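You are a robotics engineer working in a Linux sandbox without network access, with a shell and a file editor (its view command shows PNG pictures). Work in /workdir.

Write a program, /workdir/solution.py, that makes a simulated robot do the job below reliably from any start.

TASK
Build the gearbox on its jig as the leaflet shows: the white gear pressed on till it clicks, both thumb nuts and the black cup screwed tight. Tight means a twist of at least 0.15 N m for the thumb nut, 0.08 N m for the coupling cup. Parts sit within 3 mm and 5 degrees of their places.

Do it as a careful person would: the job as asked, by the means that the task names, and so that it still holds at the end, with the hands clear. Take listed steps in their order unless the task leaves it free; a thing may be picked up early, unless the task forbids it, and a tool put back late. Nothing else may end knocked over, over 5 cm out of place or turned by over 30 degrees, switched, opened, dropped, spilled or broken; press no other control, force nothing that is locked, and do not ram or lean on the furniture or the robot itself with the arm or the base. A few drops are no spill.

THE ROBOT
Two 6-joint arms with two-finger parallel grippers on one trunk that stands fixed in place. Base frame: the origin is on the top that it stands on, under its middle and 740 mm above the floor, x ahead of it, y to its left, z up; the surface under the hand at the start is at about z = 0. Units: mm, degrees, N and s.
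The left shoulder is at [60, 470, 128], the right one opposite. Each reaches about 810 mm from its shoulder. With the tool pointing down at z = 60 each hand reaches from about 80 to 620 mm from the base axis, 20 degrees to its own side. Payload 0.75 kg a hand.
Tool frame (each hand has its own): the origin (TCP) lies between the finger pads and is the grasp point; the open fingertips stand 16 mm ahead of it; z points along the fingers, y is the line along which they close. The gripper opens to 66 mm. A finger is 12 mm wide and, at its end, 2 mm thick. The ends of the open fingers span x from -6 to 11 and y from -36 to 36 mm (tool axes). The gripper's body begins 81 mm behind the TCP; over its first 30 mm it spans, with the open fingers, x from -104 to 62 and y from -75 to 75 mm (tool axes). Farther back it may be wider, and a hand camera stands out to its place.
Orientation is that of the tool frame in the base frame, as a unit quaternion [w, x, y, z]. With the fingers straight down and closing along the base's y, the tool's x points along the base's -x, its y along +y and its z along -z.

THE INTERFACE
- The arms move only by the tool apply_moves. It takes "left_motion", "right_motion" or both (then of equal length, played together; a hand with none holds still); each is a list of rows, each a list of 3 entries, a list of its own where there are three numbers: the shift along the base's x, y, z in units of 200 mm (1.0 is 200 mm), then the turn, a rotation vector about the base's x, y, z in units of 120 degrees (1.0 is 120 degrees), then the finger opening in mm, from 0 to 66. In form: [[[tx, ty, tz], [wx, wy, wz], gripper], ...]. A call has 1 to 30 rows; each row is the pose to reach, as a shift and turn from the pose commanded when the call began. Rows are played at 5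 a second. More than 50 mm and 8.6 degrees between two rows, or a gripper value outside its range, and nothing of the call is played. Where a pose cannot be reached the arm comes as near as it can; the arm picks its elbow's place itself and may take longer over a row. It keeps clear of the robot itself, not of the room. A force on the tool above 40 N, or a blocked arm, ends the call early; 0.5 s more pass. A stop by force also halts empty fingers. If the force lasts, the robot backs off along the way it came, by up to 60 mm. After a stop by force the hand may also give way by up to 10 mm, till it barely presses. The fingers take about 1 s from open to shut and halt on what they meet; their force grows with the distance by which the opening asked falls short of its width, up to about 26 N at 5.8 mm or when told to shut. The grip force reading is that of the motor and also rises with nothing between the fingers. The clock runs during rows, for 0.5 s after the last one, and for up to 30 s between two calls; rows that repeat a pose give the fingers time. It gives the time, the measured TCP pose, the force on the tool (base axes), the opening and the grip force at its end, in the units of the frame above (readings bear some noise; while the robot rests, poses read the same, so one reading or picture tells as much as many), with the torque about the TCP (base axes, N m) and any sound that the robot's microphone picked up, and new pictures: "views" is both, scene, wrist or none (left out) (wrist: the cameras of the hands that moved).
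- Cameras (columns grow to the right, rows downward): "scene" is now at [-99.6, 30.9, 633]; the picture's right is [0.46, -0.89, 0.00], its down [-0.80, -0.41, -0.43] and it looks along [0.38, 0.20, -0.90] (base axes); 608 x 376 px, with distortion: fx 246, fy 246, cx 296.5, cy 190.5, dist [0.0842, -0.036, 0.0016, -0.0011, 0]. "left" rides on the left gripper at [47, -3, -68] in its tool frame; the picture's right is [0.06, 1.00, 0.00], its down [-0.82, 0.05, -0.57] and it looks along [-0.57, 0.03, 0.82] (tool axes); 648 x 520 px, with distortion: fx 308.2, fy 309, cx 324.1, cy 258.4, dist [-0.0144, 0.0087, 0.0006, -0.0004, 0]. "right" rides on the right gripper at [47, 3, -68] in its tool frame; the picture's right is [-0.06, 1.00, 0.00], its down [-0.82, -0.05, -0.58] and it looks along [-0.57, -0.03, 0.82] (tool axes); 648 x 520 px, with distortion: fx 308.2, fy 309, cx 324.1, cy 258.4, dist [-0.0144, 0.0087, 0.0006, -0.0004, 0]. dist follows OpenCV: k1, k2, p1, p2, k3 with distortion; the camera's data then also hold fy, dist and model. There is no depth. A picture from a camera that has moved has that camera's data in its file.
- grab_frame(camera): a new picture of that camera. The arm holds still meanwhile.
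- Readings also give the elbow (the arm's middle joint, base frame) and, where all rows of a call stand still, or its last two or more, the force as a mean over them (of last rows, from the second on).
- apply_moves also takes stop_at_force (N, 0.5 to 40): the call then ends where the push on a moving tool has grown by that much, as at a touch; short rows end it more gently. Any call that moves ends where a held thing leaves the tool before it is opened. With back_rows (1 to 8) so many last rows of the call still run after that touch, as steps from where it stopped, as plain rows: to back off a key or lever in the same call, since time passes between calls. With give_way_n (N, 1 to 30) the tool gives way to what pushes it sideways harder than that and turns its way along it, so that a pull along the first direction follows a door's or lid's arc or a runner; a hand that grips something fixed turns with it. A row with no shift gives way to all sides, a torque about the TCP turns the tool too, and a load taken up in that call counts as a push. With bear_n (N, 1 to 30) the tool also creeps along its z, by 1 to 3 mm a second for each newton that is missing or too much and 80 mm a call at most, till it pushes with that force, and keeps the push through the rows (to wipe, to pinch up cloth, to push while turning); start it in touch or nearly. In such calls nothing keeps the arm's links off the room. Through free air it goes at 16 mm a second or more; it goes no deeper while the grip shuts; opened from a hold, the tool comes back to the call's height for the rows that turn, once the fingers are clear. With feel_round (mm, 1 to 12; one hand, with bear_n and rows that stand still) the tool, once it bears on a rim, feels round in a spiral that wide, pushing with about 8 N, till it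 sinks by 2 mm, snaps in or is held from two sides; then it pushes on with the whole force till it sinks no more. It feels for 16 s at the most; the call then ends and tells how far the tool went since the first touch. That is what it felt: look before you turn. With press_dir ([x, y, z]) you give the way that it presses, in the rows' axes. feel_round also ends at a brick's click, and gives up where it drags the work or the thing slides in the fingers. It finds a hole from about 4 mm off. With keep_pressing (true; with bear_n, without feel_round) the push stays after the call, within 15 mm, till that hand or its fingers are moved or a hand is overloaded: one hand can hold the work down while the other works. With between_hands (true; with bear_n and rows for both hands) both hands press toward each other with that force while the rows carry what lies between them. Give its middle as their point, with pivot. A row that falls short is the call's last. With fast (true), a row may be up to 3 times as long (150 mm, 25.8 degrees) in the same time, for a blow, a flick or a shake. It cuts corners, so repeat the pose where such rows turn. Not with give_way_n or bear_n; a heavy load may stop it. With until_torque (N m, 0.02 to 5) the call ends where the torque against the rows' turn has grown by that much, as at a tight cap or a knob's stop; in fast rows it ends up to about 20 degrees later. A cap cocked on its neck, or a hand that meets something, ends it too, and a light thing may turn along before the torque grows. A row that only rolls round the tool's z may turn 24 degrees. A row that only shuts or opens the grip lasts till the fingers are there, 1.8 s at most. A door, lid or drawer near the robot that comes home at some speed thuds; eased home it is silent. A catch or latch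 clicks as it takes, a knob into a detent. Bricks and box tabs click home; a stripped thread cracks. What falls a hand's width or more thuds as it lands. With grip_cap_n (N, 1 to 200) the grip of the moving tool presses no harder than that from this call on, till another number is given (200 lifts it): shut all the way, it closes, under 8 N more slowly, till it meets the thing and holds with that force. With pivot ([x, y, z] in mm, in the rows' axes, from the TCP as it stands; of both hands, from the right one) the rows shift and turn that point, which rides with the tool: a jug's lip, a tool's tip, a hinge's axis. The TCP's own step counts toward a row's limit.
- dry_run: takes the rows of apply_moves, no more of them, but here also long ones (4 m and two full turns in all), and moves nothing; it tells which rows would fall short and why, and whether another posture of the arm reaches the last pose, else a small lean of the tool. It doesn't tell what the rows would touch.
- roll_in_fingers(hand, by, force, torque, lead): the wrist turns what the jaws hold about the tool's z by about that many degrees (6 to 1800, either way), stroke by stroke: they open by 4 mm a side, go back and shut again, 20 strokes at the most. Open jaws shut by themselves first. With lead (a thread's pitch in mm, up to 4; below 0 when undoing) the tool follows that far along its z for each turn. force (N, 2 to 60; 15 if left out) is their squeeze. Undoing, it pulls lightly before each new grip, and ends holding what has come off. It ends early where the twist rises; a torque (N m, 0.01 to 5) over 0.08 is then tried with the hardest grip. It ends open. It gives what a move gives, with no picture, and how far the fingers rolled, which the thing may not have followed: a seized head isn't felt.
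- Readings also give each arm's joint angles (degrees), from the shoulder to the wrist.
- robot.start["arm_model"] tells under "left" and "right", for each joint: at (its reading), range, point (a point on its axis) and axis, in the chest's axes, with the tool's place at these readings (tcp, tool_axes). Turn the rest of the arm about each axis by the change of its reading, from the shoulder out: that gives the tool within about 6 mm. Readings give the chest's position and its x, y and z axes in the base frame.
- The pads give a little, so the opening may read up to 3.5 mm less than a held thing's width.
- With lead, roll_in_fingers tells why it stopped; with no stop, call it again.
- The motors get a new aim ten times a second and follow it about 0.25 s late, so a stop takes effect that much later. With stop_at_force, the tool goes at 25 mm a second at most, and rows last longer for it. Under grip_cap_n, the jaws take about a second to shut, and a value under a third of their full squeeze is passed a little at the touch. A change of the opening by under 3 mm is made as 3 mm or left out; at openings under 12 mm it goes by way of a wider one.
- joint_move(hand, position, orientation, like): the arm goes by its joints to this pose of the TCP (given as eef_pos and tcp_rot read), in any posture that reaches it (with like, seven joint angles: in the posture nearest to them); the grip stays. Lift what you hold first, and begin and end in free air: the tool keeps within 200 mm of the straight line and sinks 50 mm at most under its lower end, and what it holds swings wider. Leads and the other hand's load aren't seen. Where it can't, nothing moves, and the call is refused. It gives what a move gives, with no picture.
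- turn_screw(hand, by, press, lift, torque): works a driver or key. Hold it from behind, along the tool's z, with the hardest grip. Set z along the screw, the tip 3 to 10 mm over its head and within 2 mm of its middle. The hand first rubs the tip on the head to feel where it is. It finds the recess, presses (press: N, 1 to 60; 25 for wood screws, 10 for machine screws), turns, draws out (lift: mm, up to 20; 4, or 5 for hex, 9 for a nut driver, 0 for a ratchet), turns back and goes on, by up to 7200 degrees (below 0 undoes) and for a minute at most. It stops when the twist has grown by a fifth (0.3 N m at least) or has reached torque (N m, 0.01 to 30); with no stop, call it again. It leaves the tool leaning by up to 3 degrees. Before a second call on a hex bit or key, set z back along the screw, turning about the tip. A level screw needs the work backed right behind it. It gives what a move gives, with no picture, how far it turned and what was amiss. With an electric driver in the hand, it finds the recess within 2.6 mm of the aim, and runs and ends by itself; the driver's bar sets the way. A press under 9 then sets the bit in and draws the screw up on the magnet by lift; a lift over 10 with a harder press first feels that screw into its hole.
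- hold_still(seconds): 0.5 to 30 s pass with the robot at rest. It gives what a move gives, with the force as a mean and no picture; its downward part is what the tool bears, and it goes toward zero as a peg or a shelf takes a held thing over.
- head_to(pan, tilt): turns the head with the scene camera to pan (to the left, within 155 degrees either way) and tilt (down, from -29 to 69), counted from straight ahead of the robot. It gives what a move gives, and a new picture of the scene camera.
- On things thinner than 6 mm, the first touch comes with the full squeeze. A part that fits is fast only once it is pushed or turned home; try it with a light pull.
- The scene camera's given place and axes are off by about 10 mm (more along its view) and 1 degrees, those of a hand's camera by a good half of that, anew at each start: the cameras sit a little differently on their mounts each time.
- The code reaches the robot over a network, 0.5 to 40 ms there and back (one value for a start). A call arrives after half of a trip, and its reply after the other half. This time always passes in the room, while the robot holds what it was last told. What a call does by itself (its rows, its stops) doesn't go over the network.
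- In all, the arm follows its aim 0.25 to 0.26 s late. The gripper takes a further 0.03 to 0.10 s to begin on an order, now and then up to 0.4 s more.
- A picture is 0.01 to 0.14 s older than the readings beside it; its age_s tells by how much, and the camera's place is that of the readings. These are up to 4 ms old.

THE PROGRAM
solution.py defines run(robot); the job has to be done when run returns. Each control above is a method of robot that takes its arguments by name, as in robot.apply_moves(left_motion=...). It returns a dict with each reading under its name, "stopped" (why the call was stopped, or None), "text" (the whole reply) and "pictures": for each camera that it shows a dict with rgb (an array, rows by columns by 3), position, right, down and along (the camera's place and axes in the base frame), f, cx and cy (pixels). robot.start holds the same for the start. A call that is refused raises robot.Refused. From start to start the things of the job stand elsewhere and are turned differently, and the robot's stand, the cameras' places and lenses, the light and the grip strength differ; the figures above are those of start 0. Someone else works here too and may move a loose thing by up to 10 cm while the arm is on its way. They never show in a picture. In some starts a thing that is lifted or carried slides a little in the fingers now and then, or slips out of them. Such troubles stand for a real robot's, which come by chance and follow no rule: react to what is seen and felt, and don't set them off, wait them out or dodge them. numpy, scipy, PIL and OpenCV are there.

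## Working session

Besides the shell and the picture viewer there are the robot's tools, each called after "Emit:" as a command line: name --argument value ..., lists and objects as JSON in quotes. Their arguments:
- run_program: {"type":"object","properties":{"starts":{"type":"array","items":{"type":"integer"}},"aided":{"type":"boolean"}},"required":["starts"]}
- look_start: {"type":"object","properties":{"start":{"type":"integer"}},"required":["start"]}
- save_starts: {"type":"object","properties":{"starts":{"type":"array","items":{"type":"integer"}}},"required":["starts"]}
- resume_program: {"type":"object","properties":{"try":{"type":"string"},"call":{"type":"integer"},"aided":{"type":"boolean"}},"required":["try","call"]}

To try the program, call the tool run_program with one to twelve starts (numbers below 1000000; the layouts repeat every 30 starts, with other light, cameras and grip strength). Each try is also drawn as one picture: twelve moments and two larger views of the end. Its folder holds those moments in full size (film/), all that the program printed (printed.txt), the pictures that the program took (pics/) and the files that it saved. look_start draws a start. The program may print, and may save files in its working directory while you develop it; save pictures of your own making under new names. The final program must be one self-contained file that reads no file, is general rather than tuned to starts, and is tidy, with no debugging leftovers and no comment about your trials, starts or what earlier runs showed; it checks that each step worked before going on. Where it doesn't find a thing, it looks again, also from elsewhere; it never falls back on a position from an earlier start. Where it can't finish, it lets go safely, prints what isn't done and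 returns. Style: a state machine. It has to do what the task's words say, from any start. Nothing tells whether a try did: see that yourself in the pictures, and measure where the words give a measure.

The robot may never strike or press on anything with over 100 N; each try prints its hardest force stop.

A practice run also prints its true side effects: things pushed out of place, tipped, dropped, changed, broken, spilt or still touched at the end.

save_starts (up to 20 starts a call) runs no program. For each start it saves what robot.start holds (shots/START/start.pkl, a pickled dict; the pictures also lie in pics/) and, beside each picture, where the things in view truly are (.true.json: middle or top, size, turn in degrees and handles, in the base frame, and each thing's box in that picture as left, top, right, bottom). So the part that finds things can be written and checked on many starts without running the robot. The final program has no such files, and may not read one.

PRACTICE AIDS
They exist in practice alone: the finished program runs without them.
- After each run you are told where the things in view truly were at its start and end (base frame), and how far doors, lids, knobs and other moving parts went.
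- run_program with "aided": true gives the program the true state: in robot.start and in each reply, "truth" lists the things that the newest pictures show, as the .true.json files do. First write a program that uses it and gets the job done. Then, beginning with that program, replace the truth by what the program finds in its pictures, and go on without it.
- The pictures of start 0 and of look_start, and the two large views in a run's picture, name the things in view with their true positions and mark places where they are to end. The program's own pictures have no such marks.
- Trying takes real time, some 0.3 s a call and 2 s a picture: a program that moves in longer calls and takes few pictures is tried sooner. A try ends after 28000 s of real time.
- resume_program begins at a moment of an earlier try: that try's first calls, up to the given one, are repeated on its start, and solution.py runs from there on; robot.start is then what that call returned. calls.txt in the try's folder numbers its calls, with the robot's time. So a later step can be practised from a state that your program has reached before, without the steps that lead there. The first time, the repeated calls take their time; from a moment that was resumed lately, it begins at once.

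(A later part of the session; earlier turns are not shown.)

```bash
cd /workdir; cat src/20_vision.py; sed -n 1,200p src/37_find.py
```

```text
# ---------------------------------------------------------------- pictures and outlines
# An outline is an array with a row for each sample: point, tangent and contrast.
# Seen from the camera, the inside lies to the left of the tangent.

ANY, DARK, LIGHT, BLUE, NOT_BLUE, RED, NOT_RED, YELLOW, GREY, DULL, CRIMSON, PALE = range(12)
CONTRASTS = np.array([
    [0, 0, 0], [0.5, 0.5, 0.3], [-0.5, -0.5, -0.3], [1.2, 0, -0.8], [-1.2, 0, 0.8],
    [-1.3, 1.3, 0], [1.3, -1.3, 0], [-0.4, -0.4, 1.5], [1.2, 0, -1.2], [1.2, -0.3, -0.3],
    [-0.85, 1.3, 0], [0.3, 0, -1.5],
], np.float32)
FAINTEST_EDGE = 7.0
TIP = 15.5
PAD_X = 3.0


def samples(points, tangents, contrast):
    return np.column_stack([points, np.broadcast_to(tangents, np.shape(points)),
                            np.full(len(points), contrast)])


def line(start, end, contrast, count):
    start, end = np.asarray(start, float), np.asarray(end, float)
    share = (np.arange(count)[:, None] + 1) / (count + 1)
    return samples(start + share * (end - start), unit(end - start), contrast)


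def ring(radius, z, contrast, count, at=(0, 0)):
    angle = np.arange(count) * 2 * np.pi / count
    cos, sin = np.cos(angle), np.sin(angle)
    points = np.column_stack([at[0] + radius * cos, at[1] + radius * sin, np.full(count, z)])
    return samples(points, np.column_stack([-sin, cos, 0 * cos]), contrast)


def rectangle(x, y, z, contrast, spacing):
    corners = np.array([(x[0], y[0], z), (x[1], y[0], z), (x[1], y[1], z), (x[0], y[1], z)])
    return np.vstack([line(a, b, contrast, max(2, int(norm(b - a) / spacing)))
                      for a, b in zip(corners, np.roll(corners, -1, 0))])


def facing(outline, eye):
    """Which samples of a level outline top a wall that the eye can see."""
    return ((eye - outline[:, :3]) * np.cross(outline[:, 3:6], UP)).sum(1) > 0


def either_side(outline, eye):
    """A level outline, run the other way round where the eye is under it."""
    outline = outline.copy()
    outline[outline[:, 2] > eye[2], 3:6] *= -1
    return outline


def near_half(outline, eye):
    return ((eye - outline[:, :3]) * outline[:, :3])[:, :2].sum(1) > 0


def silhouette(top, bottom, eye, in_front=facing):
    """The outer edge of a prism's two ends, from the outline of its top."""
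    wall, foot = in_front(top, eye), top.copy()
    foot[:, 2] = bottom
    edges = [top[wall != (eye[2] > top[:, 2])], foot[wall != (eye[2] < bottom)]]
    return either_side(np.vstack(edges), eye)


def end_face(top, bottom, eye):
    """The marks on whichever end is turned to the eye."""
    slant = 0.2 * norm(eye[:2])
    marks = [top[eye[2] > top[:, 2] + slant], bottom[eye[2] < bottom[:, 2] - slant]]
    return either_side(np.vstack(marks), eye)


def both_ends(top, bottom, eye):
    foot = top.copy()
    foot[:, 2] = bottom
    return end_face(top, foot, eye)


def flanks(radius, bottom, top, contrast, count, eye, at=(0, 0)):
    """The two sides of an upright cylinder."""
    toward = eye[:2] - at
    if norm(toward) < 1.5 * radius:
        return np.zeros((0, 7))
    half = np.degrees(np.arccos(radius / norm(toward)))
    right, left = (at + radius * direction(heading(toward) + s * half)[:2] for s in (1, -1))
    return np.vstack([line((*right, bottom), (*right, top), contrast, count),
                      line((*left, top), (*left, bottom), contrast, count)])


def drum(radius, bottom, top, contrast, count, eye, at=(0, 0)):
    return np.vstack([silhouette(ring(radius, top, contrast, count, at), bottom, eye),
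                      flanks(radius, bottom, top, contrast, int((top - bottom) / 3), eye, at)])


def finger_outline(gap):
    corners = np.array([(14.2, 12.7, -10), (9.2, 1.95, 15), (9.2, 0, 15), (-0.7, 0, 15.1),
                        (-16.9, 4.5, -29.9)]) + (0, gap / 2, 0)
    edges = []
    for side in (-1, 1):
        for first, count in ((0, 14), (2, 5), (3, 14)):
            ends = corners[first:first + 2] * (1, side, 1)
            edges.append(line(*ends[::side], DARK, count))
    return np.vstack(edges)


def finger_solids(gap):
    blade = np.vstack([grid((-1.2, 9.9), (-0.2, 2.6), (15.6,)), grid((-29, 25), (6, 36), (-60,))])
    root = grid((-28, 30), (2.5, 50), (-60, -44))
    return [Solid((corners + (0, gap / 2, 0)) * (1, side, 1))
            for corners in (blade, root) for side in (-1, 1)]


class View:
    """A hand camera's picture with the joint angles at which it was taken."""

    def __init__(self, arm, picture, joints, gap):
        self.arm, self.picture, self.joints, self.gap = arm, picture, joints, gap
        self.rgb, self.correction = picture["rgb"], np.eye(4)
        self.size = np.array(self.rgb.shape[1::-1])
        self.focal = np.array([picture["f"], picture.get("fy", picture["f"])])
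        self.centre = np.array([picture["cx"], picture["cy"]]) - 0.5
        self.distortion = np.asarray(picture.get("dist", np.zeros(5)), float)
        self.fingers = finger_solids(gap)

    @property
    def tool(self):
        return self.correction @ self.arm.tool_at(self.joints)

    @property
    def camera(self):
        return self.tool @ self.arm.mount

    def pixels(self, points):
        """Projects points that are given in the camera's frame."""
        flat = (points[..., :2] / points[..., 2:].clip(1e-3)).clip(-3, 3)
        x, y = flat[..., 0], flat[..., 1]
        k1, k2, p1, p2 = self.distortion[:4]
        r = x * x + y * y
        gain = 1 + k1 * r + k2 * r * r
        return self.centre + self.focal * np.stack(
            [x * gain + 2 * p1 * x * y + p2 * (r + 2 * x * x),
             y * gain + p1 * (r + 2 * y * y) + 2 * p2 * x * y], -1)

    def project(self, points):
        return self.pixels(apply(inverse(self.camera), points))

    def on_plane(self, pixels, z):
        """Where the rays of these pixels meet the level z."""
        flat = (np.reshape(pixels, (-1, 1, 2)) - self.centre) / self.focal
        flat = cv2.undistortPoints(flat, np.eye(3), self.distortion).reshape(-1, 2)
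        camera = self.camera
        rays = np.column_stack([flat, np.ones(len(flat))]) @ camera[:3, :3].T
        return camera[:3, 3] + rays * (z - camera[2, 3]) / rays[:, 2:].clip(None, -1e-3)

    def sees(self, points, bodies=()):
        """Which points are in the picture and not behind the fingers or a (pose, solids) body."""
        pixels, eye = self.project(points), self.camera[:3, 3]
        seen = ((pixels > 3) & (pixels < self.size - 4)).all(1)
        for frame, solids in [(self.tool, self.fingers), *bodies]:
            back = inverse(frame)
            for solid in solids:
                seen &= ~solid.hides(apply(back, points), apply(back, eye))
        return seen

    def colours(self, pixels):
        """The colours at a two-dimensional array of pixel positions."""
        pixels = pixels.astype(np.float32)
        return cv2.remap(self.rgb, pixels[..., 0], pixels[..., 1], cv2.INTER_CUBIC,
                         borderMode=cv2.BORDER_REPLICATE).astype(np.float32)


def edge_strength(change, contrast):
    """How well each outward change of colour (sample, place, rgb) suits its sample."""
    contrast = contrast.astype(int)
    signed = np.einsum("spc,sc->sp", change, CONTRASTS[contrast])
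    return np.where(contrast[:, None] == ANY, 0.7 * norm(change, axis=2), signed)


def trace(view, outline, frame):
    """Pixels and outward normals of an outline whose frame is given in the camera's."""
    pixels = view.pixels(apply(frame, outline[:, :3]))
    along = view.pixels(apply(frame, outline[:, :3] + 0.1 * outline[:, 3:6])) - pixels
    along /= norm(along, axis=1)[:, None].clip(1e-9)
    return pixels, along[:, ::-1] * (-1, 1)


def edges_near(view, pixels, normals, contrast, reach):
    """Offsets along the normals and strengths of the edges near each sample."""
    steps = np.arange(-reach - 1, reach + 1.01, 0.5)
    across = pixels[:, None] + steps[None, :, None] * normals[:, None]
    along = (normals[:, ::-1] * (-1, 1))[:, None]
    profile = sum(view.colours(across + side * along) for side in (-1, 0, 1)) / 3
    strength = edge_strength(profile[:, 2:] - profile[:, :-2], contrast)
    before, here, after = strength[:, :-2], strength[:, 1:-1], strength[:, 2:]
    peak = (here >= before) & (here > after) & (here > FAINTEST_EDGE)
    bend = (before - 2 * here + after).clip(None, -1e-6)
    return steps[2:-2] + (0.25 * (before - after) / bend).clip(-0.5, 0.5), here * peak


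class Fit:
    """Fits the parameters x of place(x), a pose, so that an outline lies on the edges in the views.

    outline_for(eye) gives the outline, spread the expected size of each parameter,
    and trials a set of parameters to begin the search from. Support is the share of the
    visible outline that was found, and share the part of the outline that is visible.
    """

    def __init__(self, views, outline_for, place, spread, reaches,
                 trials=None, solids=(), bodies=()):
        self.views, self.outline_for, self.place = views, outline_for, place
        self.solids, self.bodies = solids, bodies
        self.prior = np.diag(1 / np.square(np.asarray(spread, float)))
        self.x = np.zeros(len(spread))
        self.support, self.share, self.evidence = 0.0, 0.0, 0.0
        if trials is not None:
            self.search(np.pad(trials, ((0, 0), (0, len(spread) - trials.shape[1]))))
        for reach in reaches:
            self.refine(reach)
        self.pose = place(self.x)

    def linearised(self):
        """Each view's visible samples, their pixels, normals and motion with each parameter."""
        frame, slopes = jacobian(self.place, self.x)
        sights, shares = [], []
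        for view in self.views:
            to_camera = inverse(view.camera)
            outline = self.outline_for(inverse(to_camera @ frame)[:3, 3])
            seen = view.sees(apply(frame, outline[:, :3]), [(frame, self.solids), *self.bodies])
            shares.append(seen.sum() / max(len(seen), 1))
            if seen.sum() >= 8:
                pixels, normals = trace(view, outline[seen], to_camera @ frame)
                motion = [view.pixels(apply(to_camera @ moved, outline[seen, :3])) - pixels
                          for moved in frame + 1e-3 * np.moveaxis(slopes, 2, 0)]
                sights.append((view, outline[seen], pixels, normals, 1e3 * np.stack(motion, -1)))
        self.share = np.mean(shares)
        return sights

    def search(self, trials):
        scores = [np.zeros((1, len(trials)))]
        for view, outline, pixels, normals, motion in self.linearised():
            places = pixels[:, None] + np.swapaxes(motion @ trials.T, 1, 2)
            step = 1.3 * normals[:, None]
            change = view.colours(places + step) - view.colours(places - step)
            scores.append(np.tanh(edge_strength(change, outline[:, 6]) / 50))
        score = np.vstack(scores).mean(0) - 0.004 * (trials @ self.prior * trials).sum(1)
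        self.x = trials[np.argmax(score)].copy()

    def refine(self, reach):
        sights = [(outline, pixels, normals, motion,
                   *edges_near(view, pixels, normals, outline[:, 6], reach))
                  for view, outline, pixels, normals, motion in self.linearised()]
        if not sights:
            self.support, self.evidence = 0.0, 0.0
            return
        outline, pixels, normals, motion, offsets, strength = map(np.concatenate, zip(*sights))
        slopes = np.einsum("sck,sc->sk", motion, normals)
        rows, step = np.arange(len(outline)), np.zeros(len(self.x))
        for width in reach * np.array([0.8, 0.6, 0.45, 0.35, 0.3]):
            misses = offsets - (slopes @ step)[:, None]
            best = np.argmax(strength / (1 + (misses / (2 * width)) ** 2), axis=1)
            found, miss = offsets[rows, best], misses[rows, best]
            weight = 3 * np.tanh(strength[rows, best] / 25) / (1 + (miss / width) ** 2) ** 2
            certainty = slopes.T @ (slopes * weight[:, None]) + self.prior
            step = np.linalg.solve(certainty, slopes.T @ (weight * found) - self.prior @ self.x)
        self.x = self.x + step
        tolerance = (0.27 * norm(motion[..., :3], axis=(1, 2))).clip(0.9)
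        hits = (strength[rows, best] > 0) & (abs(found - slopes @ step) < tolerance)
        self.support, self.evidence = hits.sum() / max(len(hits), 40), (hits - 0.4).sum()
        self.matches = outline[hits, :3], (pixels + found[:, None] * normals)[hits], normals[hits]
        self.outline, self.hits, self.error, self.view = outline, hits, np.sqrt(np.diag(inverse(certainty))), self.views[0]  #DBG

    def misses(self, frame):
        """How many pixels the outline is off the edges found, at this pose in the only view."""
        points, pixels, normals = self.matches
        return ((self.views[0].pixels(apply(frame, points)) - pixels) * normals).sum(1)


def best_of(fits):
    return max(fits, key=lambda fit: fit.support)


def nudged(frame):
    """place(x) for a shift along the base's axes and a turn about the frame's origin."""
    def place(x):
        x = np.pad(x, (0, 6 - len(x)))
        return pose(frame[:3, 3] + x[:3], turn(x[3:]) @ frame[:3, :3])
    return place
# ---------------------------------------------------------------- finding the parts

LIKELY, SURE = 0.5, 0.7
STAND_FLOOR = 5.0
MAP_STEP = 2.0
ROBOT_BODIES = [(pose(), [cylinder(48, 0, 90), cylinder(35, 0, 650)]),
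                *((flat_pose(60, y), [cylinder(100, 0, 12), cylinder(66, 0, 190)])
                  for y in (470, -470))]


def tint_map(kind, views, points, rank):
    """A level grid of points in a kind's tint, at that rank among the views that see each point."""
    few = points[2::5, 2::5]
    layers = []
    for view in views:
        near = norm(few - view.camera[:3, 3], axis=2) < 560
        seen = view.sees(few.reshape(-1, 3)).reshape(near.shape) & near
        seen = cv2.resize(seen.astype(np.float32), points.shape[1::-1]) > 0.99
        tint = np.log(view.colours(view.project(points)) + 12) @ kind.tint
        layers.append(np.where(seen, tint, np.nan))
    layers = np.sort(layers, axis=0)
    place = rank * (np.isfinite(layers).sum(0) - 1).clip(0)
    tint = np.take_along_axis(layers, np.int64([np.floor(place), np.ceil(place)]), 0).mean(0)
    bench = np.median(np.append(tint[np.isfinite(tint)], 0))
    return tint.clip(bench).astype(np.float32)


def likeness(tint, radii):
    """How much more tint there is round each point at the first radii than at the second."""
    def beside(offset):
        return cv2.warpAffine(tint, pose(offset / MAP_STEP)[:2, [0, 1, 3]], tint.shape[::-1],
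                              borderMode=cv2.BORDER_REPLICATE)

    excess = [beside(on * direction(a)) - beside(off * direction(a))
              for on, off in radii for a in np.arange(0, 360, 22.5)]
    return np.nan_to_num(np.tanh(excess)).mean(0)


def peaks(score, points):
    top = (score == cv2.dilate(score, np.ones((13, 13)))) & (score > 0.12)
    return list(points[top][np.argsort(-score[top])])


def spots_aloft(kind, views, points, bodies):
    """Where a kind's tint shows at any height at which the bench or a body could bear it."""
    on, off = kind.radii[0]
    highest = skyline(points.reshape(-1, 3), bodies, 0).reshape(points.shape[:2]) + kind.middle + 28
    levels = np.arange(8, 90, 9)
    scores = np.array([
        likeness(tint_map(kind, views, points + level * UP, 0.7), [(on, 1.2 * off)])
        * (level < highest) for level in levels])
    return peaks(scores.max(0), points + levels[scores.argmax(0), None] * UP)


def nearest_views(spot, views, bodies):
    around = spot + grid((-8, 8), (-8, 8), [0])
    clear = [view for view in views if view.sees(around, bodies + ROBOT_BODIES).all()]
    return sorted(clear, key=lambda view: norm(view.camera[:3, 3] - spot))[:4]


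def plausible(kind, frame, support, bodies):
    """A part whose support is lessened by how deep it would lie in the bench or in a body."""
    corners = apply(frame, kind.corners)
    sunk = -min(corners[:, 2].min(), distances(corners, bodies).min())
    return Part(kind, frame, support - 0.03 * max(0.0, sunk - 4))


def confirm(kind, guesses, views, bodies):
    """The part that best fits one of these poses, with its mean support in the nearest views."""
    views = nearest_views(apply(guesses[0], kind.middle * UP), views, bodies)
    if not views:
        return Part(kind, guesses[0], 0.0)
    lean = np.array([0.1, 0.1, 10 if len(guesses) > 1 else 3 if kind is BRIDGE else 0.1])
    best = best_of(fit_part([view], kind, guess, (12, 12, 0.5), lean, bodies=bodies)
                   for view in views[:2] for guess in guesses)
    fits = [fit_part([view], kind, best.pose, (2.5, 2.5, 1), lean / 2, bodies=bodies)
            for view in views]
    return plausible(kind, best.pose, np.mean([fit.support for fit in fits]), bodies)


def confirm_askew(kind, spot, views, bodies):
    """The part that best fits near a spot, however it is tilted and whatever it lies on."""
    views = nearest_views(spot + 5 * UP, views, bodies)
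    if len(views) < 2:
        return Part(kind, pose(spot), 0.0)
    guesses = [pose(spot, turn(yaw * UP) @ turn((0, tilt, 0))) @ pose(-kind.middle * UP)
               for tilt, count in zip(range(0, 181, 30), (1, 6, 10, 12, 10, 6, 1))
               for yaw in range(0, 360, 360 // count) if tilt <= 90 or not kind.reversible]
    fits = [fit_part([view], kind, guess, (9, 9, 0.5), (4, 4, 4), bodies=bodies)
            for view in views[:2] for guess in guesses]

    def in_depth(fit):
        middle = apply(fit.pose, kind.middle * UP)
        ray = pose(middle, turn(swing(UP, fit.views[0].camera[:3, 3] - middle)))
        for depth in (21, 3):
            fit = fit_part(views, kind, fit.pose, (1.5, 1.5, depth), (8, 8, 3), ray, bodies)
        return plausible(kind, fit.pose, fit.support - 0.1, bodies)

    return best_of(map(in_depth, sorted(fits, key=lambda fit: -fit.support)[:12]))


def bridge_guesses(views, area):
    """Both ways round on each blue patch of about the bridge's size."""
    found = []
    for view in views:
        for middle, length, width, angle in blue_rectangles(view, 6):
            if (125 < length < 175 and 30 < width < 65 and inside(area, middle)
                    and all(norm(middle - guess[:2, 3]) > 6 for guess in found)):
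                found += [flat_pose(*middle, angle + quarter) for quarter in (90, -90)]
    return found


def bridge_map(view, jig):
    """For each pixel 1 where it may show the bridge, -1 where not, and 0 where it doesn't tell."""
    def covered(frame, solids):
        mask = np.zeros(view.rgb.shape[:2], np.float32)
        for solid in solids:
            corners = view.project(apply(frame, solid.corners))
            cv2.fillConvexPoly(mask, cv2.convexHull(corners.astype(np.int32)), 1)
        return mask

    return np.where(blue_mask(view), 1 - covered(jig, JIG_SOLIDS[:1]),
                    covered(view.tool, view.fingers[:2]) - 1)


def bridge_askew(views, area, bodies):
    """The bridge however it lies: poses are bred until they cover the most blue in all views."""
    maps = [cv2.blur(bridge_map(view, bodies[0][0]), (5, 5)) for view in views]
    probes = grid((-23, -15, 15, 23), (-76, -68, -45, -20, 0, 20, 45, 68, 76), [0])
    weights = np.where((abs(probes) < (19, 72, 1)).all(1), 1, -0.5)

    def fittest(poses, count):
        points = poses[:, None, :3, 3] + probes @ np.swapaxes(poses[:, :3, :3], 1, 2)
        cover = sum(cv2.remap(blue, view.project(points).astype(np.float32), None, cv2.INTER_LINEAR)
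                    for view, blue in zip(views, maps))
        return poses[np.argsort(cover @ weights + points[..., 2].min(1).clip(None, 0))[-count:]]

    places = grid(*(np.arange(*span, 14) for span in area), (6, 30, 60))
    poses = np.vstack([fittest(np.array([pose(place, level) for place in places]), 8)
                       for level in (turn(yaw * UP) for yaw in range(0, 180, 15))])
    chance = np.random.default_rng(0)
    for size in np.geomspace(12, 1, 14):
        steps = chance.normal(0, size, (len(poses), 40, 6)) * np.linspace(0, 1, 40)[:, None]
        poses = fittest(np.array([nudged(parent)(step) for parent, some in zip(poses, steps)
                                  for step in some]), 60)
    views = nearest_views(poses[-1, :3, 3] + 5 * UP, views, bodies) or views

    def refined(half_turn):
        frame = poses[-1] @ pose(rotation=turn(half_turn)) @ pose(-5 * UP)
        for shift, lean in (((5, 8, 7), (5, 12, 3)), ((2, 2, 2), (3, 3, 1))):
            fit = fit_part(views, BRIDGE, frame, shift, lean, frame, bodies)
            frame = fit.pose
        return fit

    fit = max(map(refined, 180 * np.eye(4)[:, :3]), key=lambda fit: fit.evidence)
    return plausible(BRIDGE, fit.pose, min(fit.support, fit.evidence / 140), bodies)


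def inside(area, spot):
    return all(low < value < high for (low, high), value in zip(area, spot))


def find_parts(kind, count, views, area, bodies, known, thorough):
    """Up to count parts of a kind in or next to an area, other than the known ones."""
    def new(spot, others):
        return all(norm(spot - other.spot) > 12 for other in others)

    def surest(parts):
        kept = []
        for part in sorted(parts, key=lambda part: -part.support):
            if part.support > LIKELY and new(part.spot, kept + known):
                kept.append(part)
        return kept[:count]

    def lacking(parts, support):
        return sum(part.support > support for part in surest(parts)) < count

    area = [(low - 20, high + 20) for low, high in area]
    if kind is BRIDGE:
        parts = [confirm(kind, [guess], views, bodies) for guess in bridge_guesses(views, area)]
        return surest(parts + [bridge_askew(views, area, bodies)] if thorough else parts)
    xs, ys = (np.arange(*span, MAP_STEP) for span in area)
    points = grid(xs, ys, [0]).reshape(len(xs), len(ys), 3)
    middles = points + kind.middle * UP
    spots = peaks(likeness(tint_map(kind, views, middles, 0.5), kind.radii), middles)
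    spots = [spot for spot in spots if new(spot, known)][:12]
    floor = STAND_FLOOR if kind is INPUT_SHAFT else 0
    parts = [confirm(kind, [kind.resting(spot, floor=floor)], views, bodies) for spot in spots]
    for tilt in kind.rests:
        if tilt == 180 or lacking(parts, SURE):
            yaws = range(0, 360, 20) if tilt < 180 else [0]
            parts += [confirm(kind, [kind.resting(spot, yaw, tilt) for yaw in yaws], views, bodies)
                      for spot in spots[:5]]
    if thorough and lacking(parts, 0.8):
        spots = [spot for spot in spots_aloft(kind, views, points, bodies) if new(spot, known)]
        for spot in [*(part.spot for part in surest(parts)), *spots[:7]]:
            if lacking(parts, SURE) or not new(spot, surest(parts)):
                parts.append(confirm_askew(kind, spot, views, bodies))
    return surest(parts)
```

```bash
cd /workdir; mkdir -p v; python - <<'E'
import cv2, numpy as np
ims=[cv2.imread(f'runs/042_start125/pics/{n}_left.png') for n in (700,713,715,718,720,722)]
ims=[i[100:460,120:540] for i in ims]
ims=[cv2.resize(i,None,fx=1.4,fy=1.4,interpolation=cv2.INTER_CUBIC) for i in ims]
cv2.imwrite('v/a.png',np.vstack([np.hstack(ims[:3]),np.hstack(ims[3:])]))
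E
sed -n 700,722p runs/042_start125/calls.txt | cut -c1-200; cat dev/data.py | head -80; ls dev
```

```text
700 1376.7 s apply_moves
701 1380.7 s apply_moves
702 1381.4 s apply_moves
703 1385.0 s apply_moves
704 1385.7 s apply_moves
705 1389.9 s apply_moves
706 1390.6 s apply_moves
707 1394.8 s apply_moves
708 1395.5 s apply_moves
709 1399.7 s apply_moves
710 1400.4 s apply_moves
711 1404.6 s apply_moves
712 1405.3 s apply_moves
713 1436.0 s apply_moves
714 1437.7 s apply_moves
715 1442.8 s apply_moves
716 1445.8 s apply_moves
717 1446.5 s apply_moves
718 1451.0 s apply_moves
719 1451.7 s apply_moves
720 1455.8 s apply_moves
721 1456.6 s apply_moves
722 1460.7 s apply_moves
import pickle,glob,sys,os
sys.path.insert(0,'/workdir/dev')
from lib import *
from mont import mont
class FakeRobot:
    def __init__(s,start): s.start=start
def load(path,final=True):
    d=pickle.load(open(path if path.endswith('.pkl') else f'/workdir/runs/{path}/log.pkl','rb'))
    arms={}
    for side in('left','right'):
        arms[side]=Arm(FakeRobot(d['start']),side)
    if d.get('cal') is not None:
        d['jig'],arms['left'].offsets,arms['left'].mount=d['cal']
    vs=[]
    for v in d['views']:
        p=dict(v['pic']);p['rgb']=cv2.imdecode(p['png'],1)
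        arm=arms[v['side']]
        if not final or v['side']=='right':
            arm=Arm(FakeRobot(d['start']),v['side']);arm.base,arm.offsets,arm.mount=v['cal']
        w=View(arm,p,v['q'],v['gap']);w.tag=v['tag'];w.truth=v['truth'];w.call=v['call'];w.extra=v
        vs.append(w)
    d['V']=vs;d['arms']=arms
    tr=d['start'].get('truth')
    if tr and 'jig' in d:
        s=[t for t in tr if t['name']=='input shaft'][0]['centre'];d['W']=d['jig']@pose((75-s[0],225-s[1],0))
    return d
def bgr(v): return v.rgb[...,::-1].copy()
KINDS={'sealed bearing':BEARING,'input shaft':INPUT_SHAFT,'geared output shaft':OUTPUT_SHAFT,'bearing bridge':BRIDGE,'gear spacer':SPACER,'thumb nut':NUT,'drive gear':GEAR,'coupling cup':CUP}
def draw(v,o,P,half=60,sc=4,hits=None,c=None):
    px=v.project(apply(P,o[:,:3]));c=(px.min(0)+px.max(0))/2 if c is None else c
    M=np.array([[sc,0,half*sc-c[0]*sc],[0,sc,half*sc-c[1]*sc]]);im=cv2.warpAffine(bgr(v),M,(int(2*half*sc),)*2,flags=cv2.INTER_CUBIC)
    for k,q in enumerate(px): cv2.circle(im,tuple(np.round((M@[*q,1])*8).astype(int)),8,(0,255,0) if hits is None or hits[k] else (0,0,255),-1,cv2.LINE_AA,3)
    return im[::-1,::-1].copy()
def drawfit(f,half=60,sc=3): return draw(f.view,f.outline,f.pose,half,sc,f.hits)
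an3.py
an6.py
an_settle.py
ba2.pkl
ba2.py
base0.py
build.py
calls.py
close.pkl
cover.py
crops.py
crops2.py
crowd.py
data.py
dbg.py
dimfit.py
dimfit2.py
dims.py
e30.py
ed.py
exp1.py
exp2.py
exp3.py
exp4.py
exp5.py
exp6.py
exp7.py
exp_common.py
exp_settle.py
exp_survey.py
exp_two.py
fake.py
findtest.py
fing.py
from.sh
g.sh
geo.py
held.pkl
heldfits_i0.pkl
heldfits_i1.pkl
heldlib.py
heldset.py
inject.py
inject_bridge.py
ins.py
kin1.py
kin2.py
layouts.py
leaflets.json
lib.py
lying.pkl
mont.py
moved.py
none.py
nuts.pkl
o.sh
ortho.py
pic.py
resid.py
right23.pkl
s.sh
sagfit.py
scr.py
seedtest.py
sf.py
show.py
showheld.py
side.py
stiff.py
strokes.py
t1.py
t10.py
t11.py
t12.py
t13.py
t14.py
t15.py
t16.py
t17.py
t18.py
t19.py
t2.py
t20.py
t21.py
t22.py
t23.py
t24.py
t25.py
t26.py
t27.py
t28.py
t29.py
t3.py
t30.py
t31.py
t4.py
t5.py
t6.py
t7.py
t8.py
t9.py
tq.py
txt.py
unused.py
```

View /workdir/v/a.png

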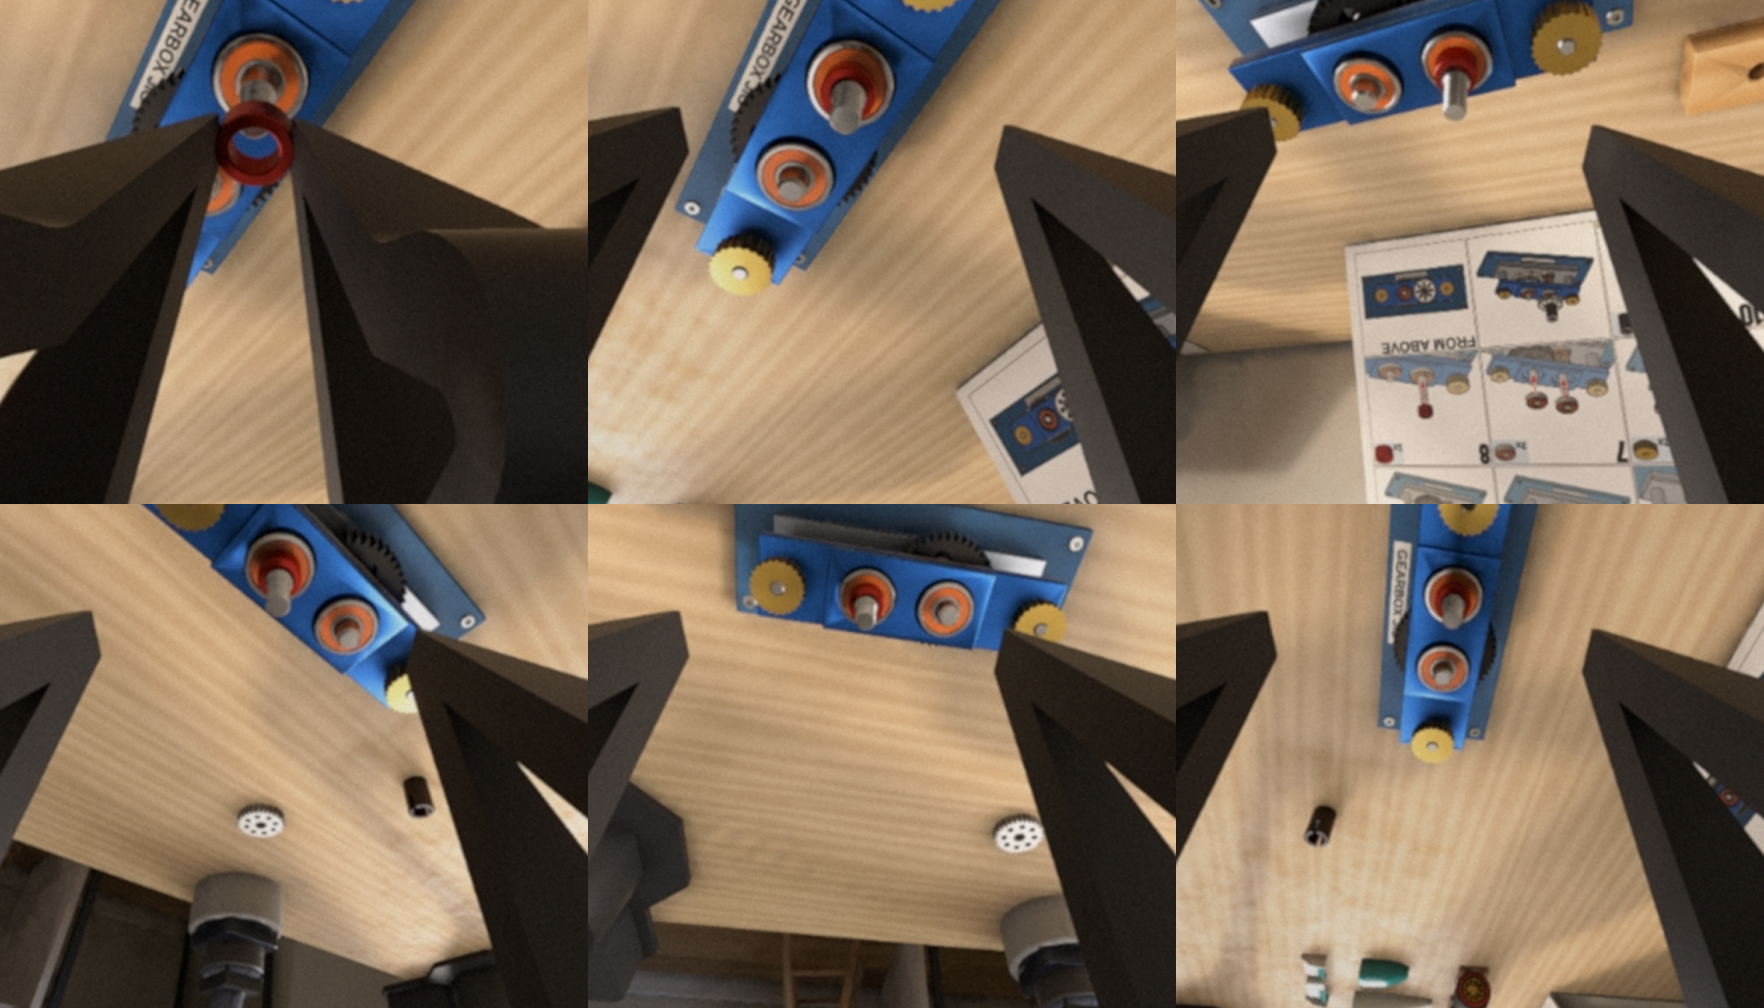

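```bash
cd /workdir; cat src/40_arm.py; cat runs/042_start125/pics/713_left.json; echo; cat src/30_jig.py
```

```text
# ---------------------------------------------------------------- the arms

SHOULDERS = {"left": np.array([60.0, 470.0, 128.0]), "right": np.array([60.0, -470.0, 128.0])}
JOINT_AXES = np.eye(3)[[2, 1, 1, 2, 1, 2]]
LINKS = np.array([(0, 0, 0), (59.55, 0, 300), (0, 0, 200), (0, 0, 100), (0, 0, 199.75), (0, 0, 0)])
MIRRORED = JOINT_AXES[:, 2] > 0
FRICTION = np.array([0.15, 0.5, 0.38, 0.2, 0.25, 0.2])
TREMOR = np.array([0.25, 0.8, -0.7, 0.35, 0.45, 0.6])
STIFFNESS = np.array([0.75, 4.6, 4.0, 0.18, 0.65, 0.18])
WRIST_GIVE = 0.8
STROKE = (-155, 140)
OPEN = 66.0


def forward(side, joints):
    rotation, position = np.eye(3), SHOULDERS[side]
    for axis, link, angle in zip(JOINT_AXES, LINKS, joints):
        rotation = rotation @ turn(axis * angle)
        position = position + rotation @ link
    return pose(position, rotation)


def wrist_offset(side, tool):
    return tool[:3, 3] - LINKS[4, 2] * tool[:3, 2] - SHOULDERS[side]


def backward(side, tool):
    """Joint angles for a tool pose, with the elbow up."""
    wrist = wrist_offset(side, tool)
    upper, fore, span = norm(LINKS[1]), LINKS[2, 2] + LINKS[3, 2], norm(wrist)
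    crook = np.arctan2(LINKS[1, 0], LINKS[1, 2])
    at_shoulder = np.arccos(np.clip((upper**2 + span**2 - fore**2) / (2 * upper * span), -1, 1))
    at_elbow = np.arccos(np.clip((upper**2 + fore**2 - span**2) / (2 * upper * fore), -1, 1))
    shoulder, elbow = np.degrees([np.arctan2(norm(wrist[:2]), wrist[2]) - at_shoulder - crook,
                                  np.pi - at_elbow + crook])
    forearm = turn(heading(wrist) * UP) @ turn((0, shoulder + elbow, 0))
    hand = Rotation.from_matrix(forearm.T @ tool[:3, :3]).as_euler("ZYZ", degrees=True)
    return np.array([heading(wrist), shoulder, elbow, *hand])


def finer_joints(side, tool, angles):
    """The joint angles that best fit both rounded readings, of the tool and of the joints."""
    angles = np.delete(angles, 2) * np.where(MIRRORED & (side == "left"), -1, 1)

    def misses(joints):
        return np.r_[gap_between(tool, forward(side, joints)), joints - angles]
    miss, slopes = jacobian(misses, angles)
    return angles - np.linalg.lstsq(slopes, miss, rcond=None)[0]


def sag(joints):
    """How far each joint rests beyond its command under the arm's weight."""
    upper, fore = np.sin(np.radians([joints[1] + 11, joints[1] + joints[2]]))
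    return np.array([0, 0.55 * upper + 0.3 * fore, 0.85 * fore, 0, 0, 0])


class Setback(Exception):
    """Something went otherwise than planned."""


class Arm:
    """One arm. Poses are true ones: the readings are corrected by what its camera has seen."""

    def __init__(self, robot, side):
        self.robot, self.side = robot, side
        self.base, self.offsets, self.heard, self.bearing_down = np.eye(4), np.zeros(6), "", False
        self.read(robot.start)
        self.command = self.joints - sag(self.joints)
        self.opening = OPEN
        picture = robot.start["pictures"][side]
        axes = np.column_stack([picture[name] for name in ("right", "down", "along")])
        camera = pose(picture["position"], Rotation.from_matrix(axes).as_matrix())
        self.mount = self.given_mount = inverse(forward(side, self.joints)) @ camera

    def read(self, reply):
        self.reply = reply
        w, x, y, z = reply[self.side + "_tcp_rot"]
        tool = pose(reply[self.side + "_eef_pos"], Rotation.from_quat([x, y, z, w]).as_matrix())
        self.joints = finer_joints(self.side, tool, reply[self.side + "_joint angles"])
        self.gap = reply[self.side + "_finger_gap"]
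        self.torque = -tool[:3, 2] @ reply[self.side + "_moment"]
        self.heard += reply.get("heard") or ""
        self.force = np.array(reply[self.side + "_wrist_force"])  #DBG

    def tool_at(self, joints):
        return self.base @ forward(self.side, joints + self.offsets)

    def joints_for(self, tool):
        return backward(self.side, inverse(self.base) @ tool) - self.offsets

    @property
    def tool(self):
        return self.tool_at(self.joints)

    def reaches(self, tool):
        joints = self.joints_for(tool)
        return (norm(wrist_offset(self.side, inverse(self.base) @ tool)) < 592
                and joints[1] < 67 and joints[2] < 172 and abs(joints[3]) < 100
                and 15 < joints[4] < 122 and abs(joints[5]) < 168)

    def play(self, commands, opening=None, **options):
        """Sends joint commands as rows of tool poses."""
        self.opening = self.opening if opening is None else opening
        start = forward(self.side, self.command)
        rows = []
        for command in commands:
            tool = forward(self.side, command)
            rows.append([((tool[:3, 3] - start[:3, 3]) / 200).tolist(),
                         (turn_vector(tool[:3, :3] @ start[:3, :3].T) / 120).tolist(),
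                         float(self.opening)])
        self.read(self.robot.apply_moves(**{self.side + "_motion": rows}, **options))
        stopped = self.reply["stopped"]
        astray = stopped or "bear_n" in options or "out of reach" in self.reply["text"]
        self.command = self.joints - sag(self.joints) if astray else np.array(commands[-1])
        record(self)  #DBG
        if stopped and "torque grew" not in stopped:
            raise Setback(stopped)

    def stance(self, tool):
        """A pose as bearing and distance from the shoulder, height, yaw and lean."""
        offset = tool[:3, 3] - SHOULDERS[self.side]
        lean = swing(-UP, tool[:3, 2])
        joints = self.joints_for(tool)
        near = joints[0] - joints[5] - joints[3] * np.cos(np.radians(joints[4]))
        yaw = near + wrap(heading(-turn(-lean) @ tool[:3, 0]) - near)
        return np.array([heading(offset), norm(offset[:2]), offset[2], yaw, *lean])

    def way(self, start, end, step):
        """Poses from start to end, in an arc round the shoulder and within the wrist's range."""
        first, last = self.stance(start), self.stance(end)
        count = max(norm(end[:3, 3] - start[:3, 3]) / step, norm((last - first)[3:]) / 7.5, 1)
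        stances = np.linspace(first, last, int(np.ceil(count)) + 1)[1:]
        return [pose(SHOULDERS[self.side] + s[1] * direction(s[0]) + s[2] * UP,
                     pointing_down(s[3], s[4:])) for s in stances]

    def move(self, *goals, step=35.0, opening=None, rest=0):
        """Goes through these poses, leading each joint by its sag and friction."""
        commands, tool, joints = [self.command], self.tool, self.joints
        lead = (self.command - joints + sag(joints)).clip(-FRICTION, FRICTION)
        for goal in goals:
            for tool in self.way(tool, goal, step):
                previous, joints = joints, self.joints_for(tool)
                lead = (lead + 8 * (joints - previous) * FRICTION).clip(-FRICTION, FRICTION)
                commands += self.within_limits(commands[-1], joints - sag(joints) + lead)
        last, end = commands[-2:]
        commands[-1:] = [last + share * (end - last) for share in (0.6, 0.88, 1)]
        commands = commands[1:] + commands[-1:] * rest
        for first in range(0, len(commands), 22):
            approach = self.within_limits(self.command, commands[first])
            self.play(approach + commands[first + 1:first + 22], opening)

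    def within_limits(self, start, end):
        """The commands after start up to end, each no farther than a row may go."""
        change = inverse(forward(self.side, start)) @ forward(self.side, end)
        count = int(max(norm(change[:3, 3]) / 48, norm(turn_vector(change[:3, :3])) / 8.3)) + 1
        return list(np.linspace(start, end, count + 1)[1:])

    def settle(self, goal, within=1.0, point=(0, 0, TIP), twist=1.0, tries=10):
        """Comes to the goal with a dying tremor, which frees the joints of their friction."""
        wanted, self.bearing_down = self.joints_for(goal), False
        centre = wanted - sag(wanted)
        tremor = [centre + TREMOR * size for size in (1, 1, -0.8, -0.8, 0.6, 0.6, -0.4, 0)]
        for attempt in range(tries):
            self.play(self.within_limits(self.command, tremor[0]) + tremor[1:])
            self.command = centre + max(0.8 - 0.3 * attempt, 0.4) * (self.joints - wanted)
            miss = (apply(self.tool, point) - apply(goal, point)) / within
            twisted = gap_between(goal, self.tool)[5] / twist
            if max(norm(miss[:2]), abs(miss[2]), abs(twisted)) < 1 + 0.2 * max(attempt - 3, 0):
                return

    def yielding(self, joints, force, point):
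        """How far the joints give way when a point of the tool bears down with this force."""
        slopes = jacobian(lambda q: apply(self.tool_at(q), point), joints)[1]
        return -force * np.degrees(slopes[2]) / 1000 / STIFFNESS

    def bear(self, goal, force, point=(0, 0, TIP), rows=8, tremor=1.0):
        """Goes toward the goal and bears down there, trembling so that nothing sticks."""
        wanted = self.joints_for(goal)
        end = wanted - sag(wanted) + self.yielding(wanted, force, point)
        ramp = [*np.linspace(self.command, end, rows + 1)[1:], end, end, end]
        sizes = [1] * rows + [0.8, 0.4, 0]
        self.play([command + (FRICTION + 0.2) * tremor * size * (-1) ** k
                   for k, (command, size) in enumerate(zip(ramp, sizes))])

    def dip(self, depth):
        """Lowers the tool with the shoulder alone, so that it keeps its aim."""
        angle = np.degrees(depth / norm((self.tool[:3, 3] - SHOULDERS[self.side])[:2]))
        commands = np.tile(self.command, (int(1.2 * depth) + 2, 1))
        start = (self.joints - sag(self.joints) + FRICTION)[1]
        commands[:, 1] = np.linspace(start, start + angle, len(commands))
        self.play(commands)

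    def scribble(self, aim, point, reach, rows):
        """Rubs a point of the tool round the aim in widening loops while it bears down lightly."""
        wanted = self.joints_for(shifted(self.tool, (*(aim - apply(self.tool, point))[:2], 0)))
        slopes = jacobian(lambda joints: apply(self.tool_at(joints), point), wanted)[1]
        outward = direction(wanted[0]) @ slopes
        wrist = 3 if abs(outward[3]) > abs(outward[4]) else 4
        centre = wanted - sag(wanted)
        if not self.bearing_down:
            centre[4] += WRIST_GIVE * np.cos(np.radians(wanted[3]))
        size = reach * np.linspace(0.1, 1.7, rows).clip(0, 1)
        phase = np.arange(rows) * 2 * np.pi / 5.3
        loops = np.tile(centre, (rows, 1))
        loops[:, 0] += np.sin(phase) * ((size + 0.8) / norm(slopes[:, 0]) + FRICTION[0])
        loops[:, wrist] += np.cos(phase) * ((size + 0.3) / abs(outward[wrist]) + FRICTION[wrist])
        loops[:, 5] += np.sin(0.62 * phase) * (0.25 * size + FRICTION[5])
        self.play([centre, centre, *loops, centre], bear_n=1, press_dir=[0, 0, -1])
        self.bearing_down = True

    def twist(self, angle, pitch=0.0, fast=False, **options):
        """Turns the tool round the line between its pads, following a thread of this pitch."""
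        pivot, lead = pose((PAD_X, 0, 0)), self.command - self.joints
        angles = np.linspace(0, angle, int(abs(angle) / (23 if fast else 8.2)) + 2)[1:31]
        tools = [self.tool @ pivot @ flat_pose(0, 0, angle, pitch * angle / 360) @ inverse(pivot)
                 for angle in angles]
        self.play([self.joints_for(tool) + lead for tool in tools], fast=fast, **options)

    def tighten(self, pitch, torque):
        """Twists on in short steps, and tells whether what it grips withstands this torque.

        It also ends with the wrist's stroke, or where the pads begin to roll off.
        """
        start, readings = self.tool, [0.0, 0.0, 0.0]
        while self.joints[5] < STROKE[1] - 5 and norm((self.tool - start) @ (PAD_X, 0, TIP, 1)) < 4:
            self.twist(3 if max(readings[1:]) > 0.15 else 7, pitch)
            TORQUES.append((self.joints[5], self.torque))  #DBG
            readings = [*readings[1:], self.torque]
            if np.mean(readings) > torque:
                return True
        return False

    def grip(self, opening, force=200):
        self.play([self.command], opening, grip_cap_n=force)

    def look(self):
        self.play([self.command], views="wrist")
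        VIEWS.append(dict(side=self.side, pic=self.reply["pictures"][self.side], q=self.joints, gap=self.gap, truth=self.reply.get("truth"), call=len(LOG), tag=TAG[0], cal=(self.base, self.offsets, self.mount)))  #DBG
        return View(self, self.reply["pictures"][self.side], self.joints, self.gap)


class Calibration:
    """Finds an arm's joint offsets, its camera's mount and the jig's pose from pictures."""

    SPREAD = np.array([2.5] * 5 + [5.0] * 3 + [0.5] * 3 + [100.0, 100.0, 20.0])

    def __init__(self, arm, jig):
        self.arm, self.first_jig, self.jig = arm, jig, jig
        self.x = np.zeros(14)
        self.sights, self.fingers = [], None

    def unpack(self, x):
        return (np.array([0, *x[:5]]), nudged(self.arm.given_mount)(x[5:11]),
                self.first_jig @ flat_pose(*x[11:]))

    def add_fingers(self, views):
        """Fits the open fingers, which stand still in the picture while all else changes."""
        rgb = np.median([view.rgb for view in views], axis=0).astype(np.uint8)
        blend = View(self.arm, {**views[0].picture, "rgb": rgb}, views[0].joints, views[0].gap)
        blend.fingers = []
        camera, mounted, span = blend.camera, nudged(self.arm.given_mount), range(-13, 14)
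        fit = Fit([blend], lambda eye: finger_outline(blend.gap),
                  lambda x: camera @ inverse(mounted(x)),
                  self.SPREAD[5:11], (9, 6, 4, 2.5, 1.5), grid(span, span, span))
        if fit.support > 0.7:
            self.fingers = fit
            self.x[5:11] = fit.x
            self.solve()

    def add_jig(self, view):
        """Uses this view if the jig is clearly seen in it."""
        fit = fit_jig(view, self.jig, 6 if len(self.sights) > 3 else 24)
        if fit.support >= 0.55 and fit.share >= 0.4:
            self.add_sight(fit)

    def add_sight(self, fit):
        self.sights.append(fit)
        self.solve()

    def misses(self, x):
        offsets, mount, jig = self.unpack(x)
        seen = [(fit, inverse(forward(self.arm.side, fit.views[0].joints + offsets) @ mount) @ jig)
                for fit in self.sights]
        if self.fingers:
            seen.append((self.fingers, inverse(mount)))
        return np.concatenate([fit.misses(frame) for fit, frame in seen])

    def solve(self):
        prior = np.diag(1 / self.SPREAD**2)
        for width in (100, 100, 3, 1, 1):
            misses, slopes = jacobian(self.misses, self.x)
            weighted = slopes.T * (0.3 / (1 + (misses / width) ** 2))
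            self.x = self.x - np.linalg.solve(weighted @ slopes + prior,
                                              weighted @ misses + prior @ self.x)
        self.arm.offsets, self.arm.mount, self.jig = self.unpack(self.x)
{"position": [311.8, 281.6, 193.1], "right": [0.8431, 0.5369, -0.0272], "down": [0.4573, -0.6897, 0.5616], "along": [0.2828, -0.4859, -0.827], "f": 308.2, "cx": 324.1, "cy": 258.4, "fy": 309.0, "dist": [-0.0144, 0.0087, 0.0006, -0.0004, 0], "model": "radial", "age_s": 0.107}
# ---------------------------------------------------------------- the jig
# Its frame lies on the bench under the plate's middle, with the label toward -x.

PLATE_TOP, BASE_TOP, SHOULDER_TOP, POST_TOP = 8.0, 19.9, 45.9, 68.3
INPUT_Y, OUTPUT_Y = 21.85, -15.7
POSTS_Y = (62.55, -60.25)
JIG_SOLIDS = [box((-38, 38), (-96, 96), (0, PLATE_TOP)),
              box((-20.8, 20.8), (-71.4, 73), (0, BASE_TOP)),
              *(cylinder(7.5, 0, SHOULDER_TOP, (0, y)) for y in POSTS_Y),
              *(cylinder(3.0, 0, POST_TOP, (0, y)) for y in POSTS_Y)]


def jig_outline(eye):
    parts = [silhouette(rectangle((-38, 38), (-96, 96), PLATE_TOP, BLUE, 5), 0, eye),
             rectangle((-34.74, -25.52), (-30.3, 30.2), PLATE_TOP, LIGHT, 3),
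             rectangle((-20.8, 20.8), (-71.4, 73), BASE_TOP, ANY, 5)]
    for y in (INPUT_Y, OUTPUT_Y):
        parts.append(ring(13.9, BASE_TOP, ANY, 24, (0, y)))
    for y in POSTS_Y:
        parts += [ring(2.62, POST_TOP, ANY, 10, (0, y)), ring(7.4, SHOULDER_TOP, ANY, 16, (0, y)),
                  flanks(7.45, BASE_TOP, SHOULDER_TOP, ANY, 4, eye, (0, y))]
    for corner in grid((-30.15, 30.15), (-88.37, 88.37)):
        parts.append(ring(3.48, 9.7, NOT_BLUE, 8, corner))
    return np.vstack(parts)


def blobs(mask, smallest):
    """The convex hulls of a mask's larger patches."""
    contours = cv2.findContours(mask, cv2.RETR_EXTERNAL, cv2.CHAIN_APPROX_SIMPLE)[0]
    return [cv2.convexHull(c)[:, 0] for c in contours if cv2.contourArea(c) > smallest]


def blue_mask(view):
    rgb = cv2.GaussianBlur(view.rgb, (0, 0), 1).astype(np.float32)
    blue = rgb[..., 2] - rgb[..., 0] > 0.06 * (rgb[..., 2] + rgb[..., 0]) + 3
    return cv2.morphologyEx(blue.astype(np.uint8), cv2.MORPH_CLOSE, np.ones((5, 5)))


def blue_rectangles(view, z):
    """Middle, length, width and heading of each blue patch, taken to lie at the level z."""
    for hull in blobs(blue_mask(view), 200):
        middle, (a, b), angle = cv2.minAreaRect(view.on_plane(hull, z)[:, :2].astype(np.float32))
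        yield np.array(middle), max(a, b), min(a, b), angle + (0 if a > b else 90)


def fit_jig(view, guess, slack):
    """Fits the jig's whole pose, starting up to slack mm from the guess."""
    span = np.arange(-slack, slack + 0.1, 1.0)
    return Fit([view], jig_outline, nudged(guess), [slack, slack, slack] + [slack / 5] * 3,
               (9, 6, 4, 2.5, 1.5, 1.5), grid(span, span, (-slack / 2, 0, slack / 2)), JIG_SOLIDS)


def find_jig(views):
    """The best fit of the jig in any of these views, or None."""
    fits = [fit_jig(view, flat_pose(*middle, angle + quarter), 12)
            for view in views for middle, length, width, angle in blue_rectangles(view, PLATE_TOP)
            if 130 < length < 260 and 50 < width < 120 for quarter in (90, -90)]
    fits = [fit for fit in fits if fit.support > 0.55 and fit.share > 0.5]
    return max(fits, key=lambda fit: fit.support * np.sqrt(fit.share), default=None)


# ---------------------------------------------------------------- the leaflets
# They lean back along the far side of the bench. A leaflet's frame lies in the middle of its foot.

LEAFLET_SLOPE = 0.505


def leaflet_solid(y):
    return Solid(np.vstack([grid((0, 195), y, [0]), grid((LEAFLET_SLOPE * 265, 195), y, [265])]))


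def leaflet_outline(eye):
    corners = [(LEAFLET_SLOPE * z, y, z) for y, z in ((210, 133), (210, 0), (-210, 0), (-210, 133))]
    return np.vstack([line(a, b, PALE, count)
                      for a, b, count in zip(corners, corners[1:], (15, 30, 15))])


def find_leaflets(views, jig):
    """The leaflet behind the jig as it is seen, and the room for the others on either side."""
    trials = grid(np.arange(-20, 21, 2.5), np.arange(-25, 26, 2.5), [0], [0], [0], np.arange(-7, 8))
    views = [view for view in views if view.tool[2, 3] > 235]
    fit = max((Fit(views, leaflet_outline, nudged(jig @ flat_pose(x, y)),
                   (40, 40, 2, 0.3, 0.3, 8), (8, 6, 4, 3), trials)
               for x in (130, 175) for y in range(-100, 101, 50)), key=lambda fit: fit.evidence)
    others = jig @ flat_pose(160, 0), [leaflet_solid((-999, -440)), leaflet_solid((400, 999))]
    say(" leaflet", (inverse(jig) @ fit.pose)[:3, 3], heading((inverse(jig) @ fit.pose)[:3, 0]), fit.support)  #DBG
    if fit.support < 0.35:
        return [(jig @ flat_pose(150, 0), [leaflet_solid((-250, 250))]), others]
    return [(fit.pose @ flat_pose(-4, 0), [leaflet_solid((-214, 214))]), others]
```

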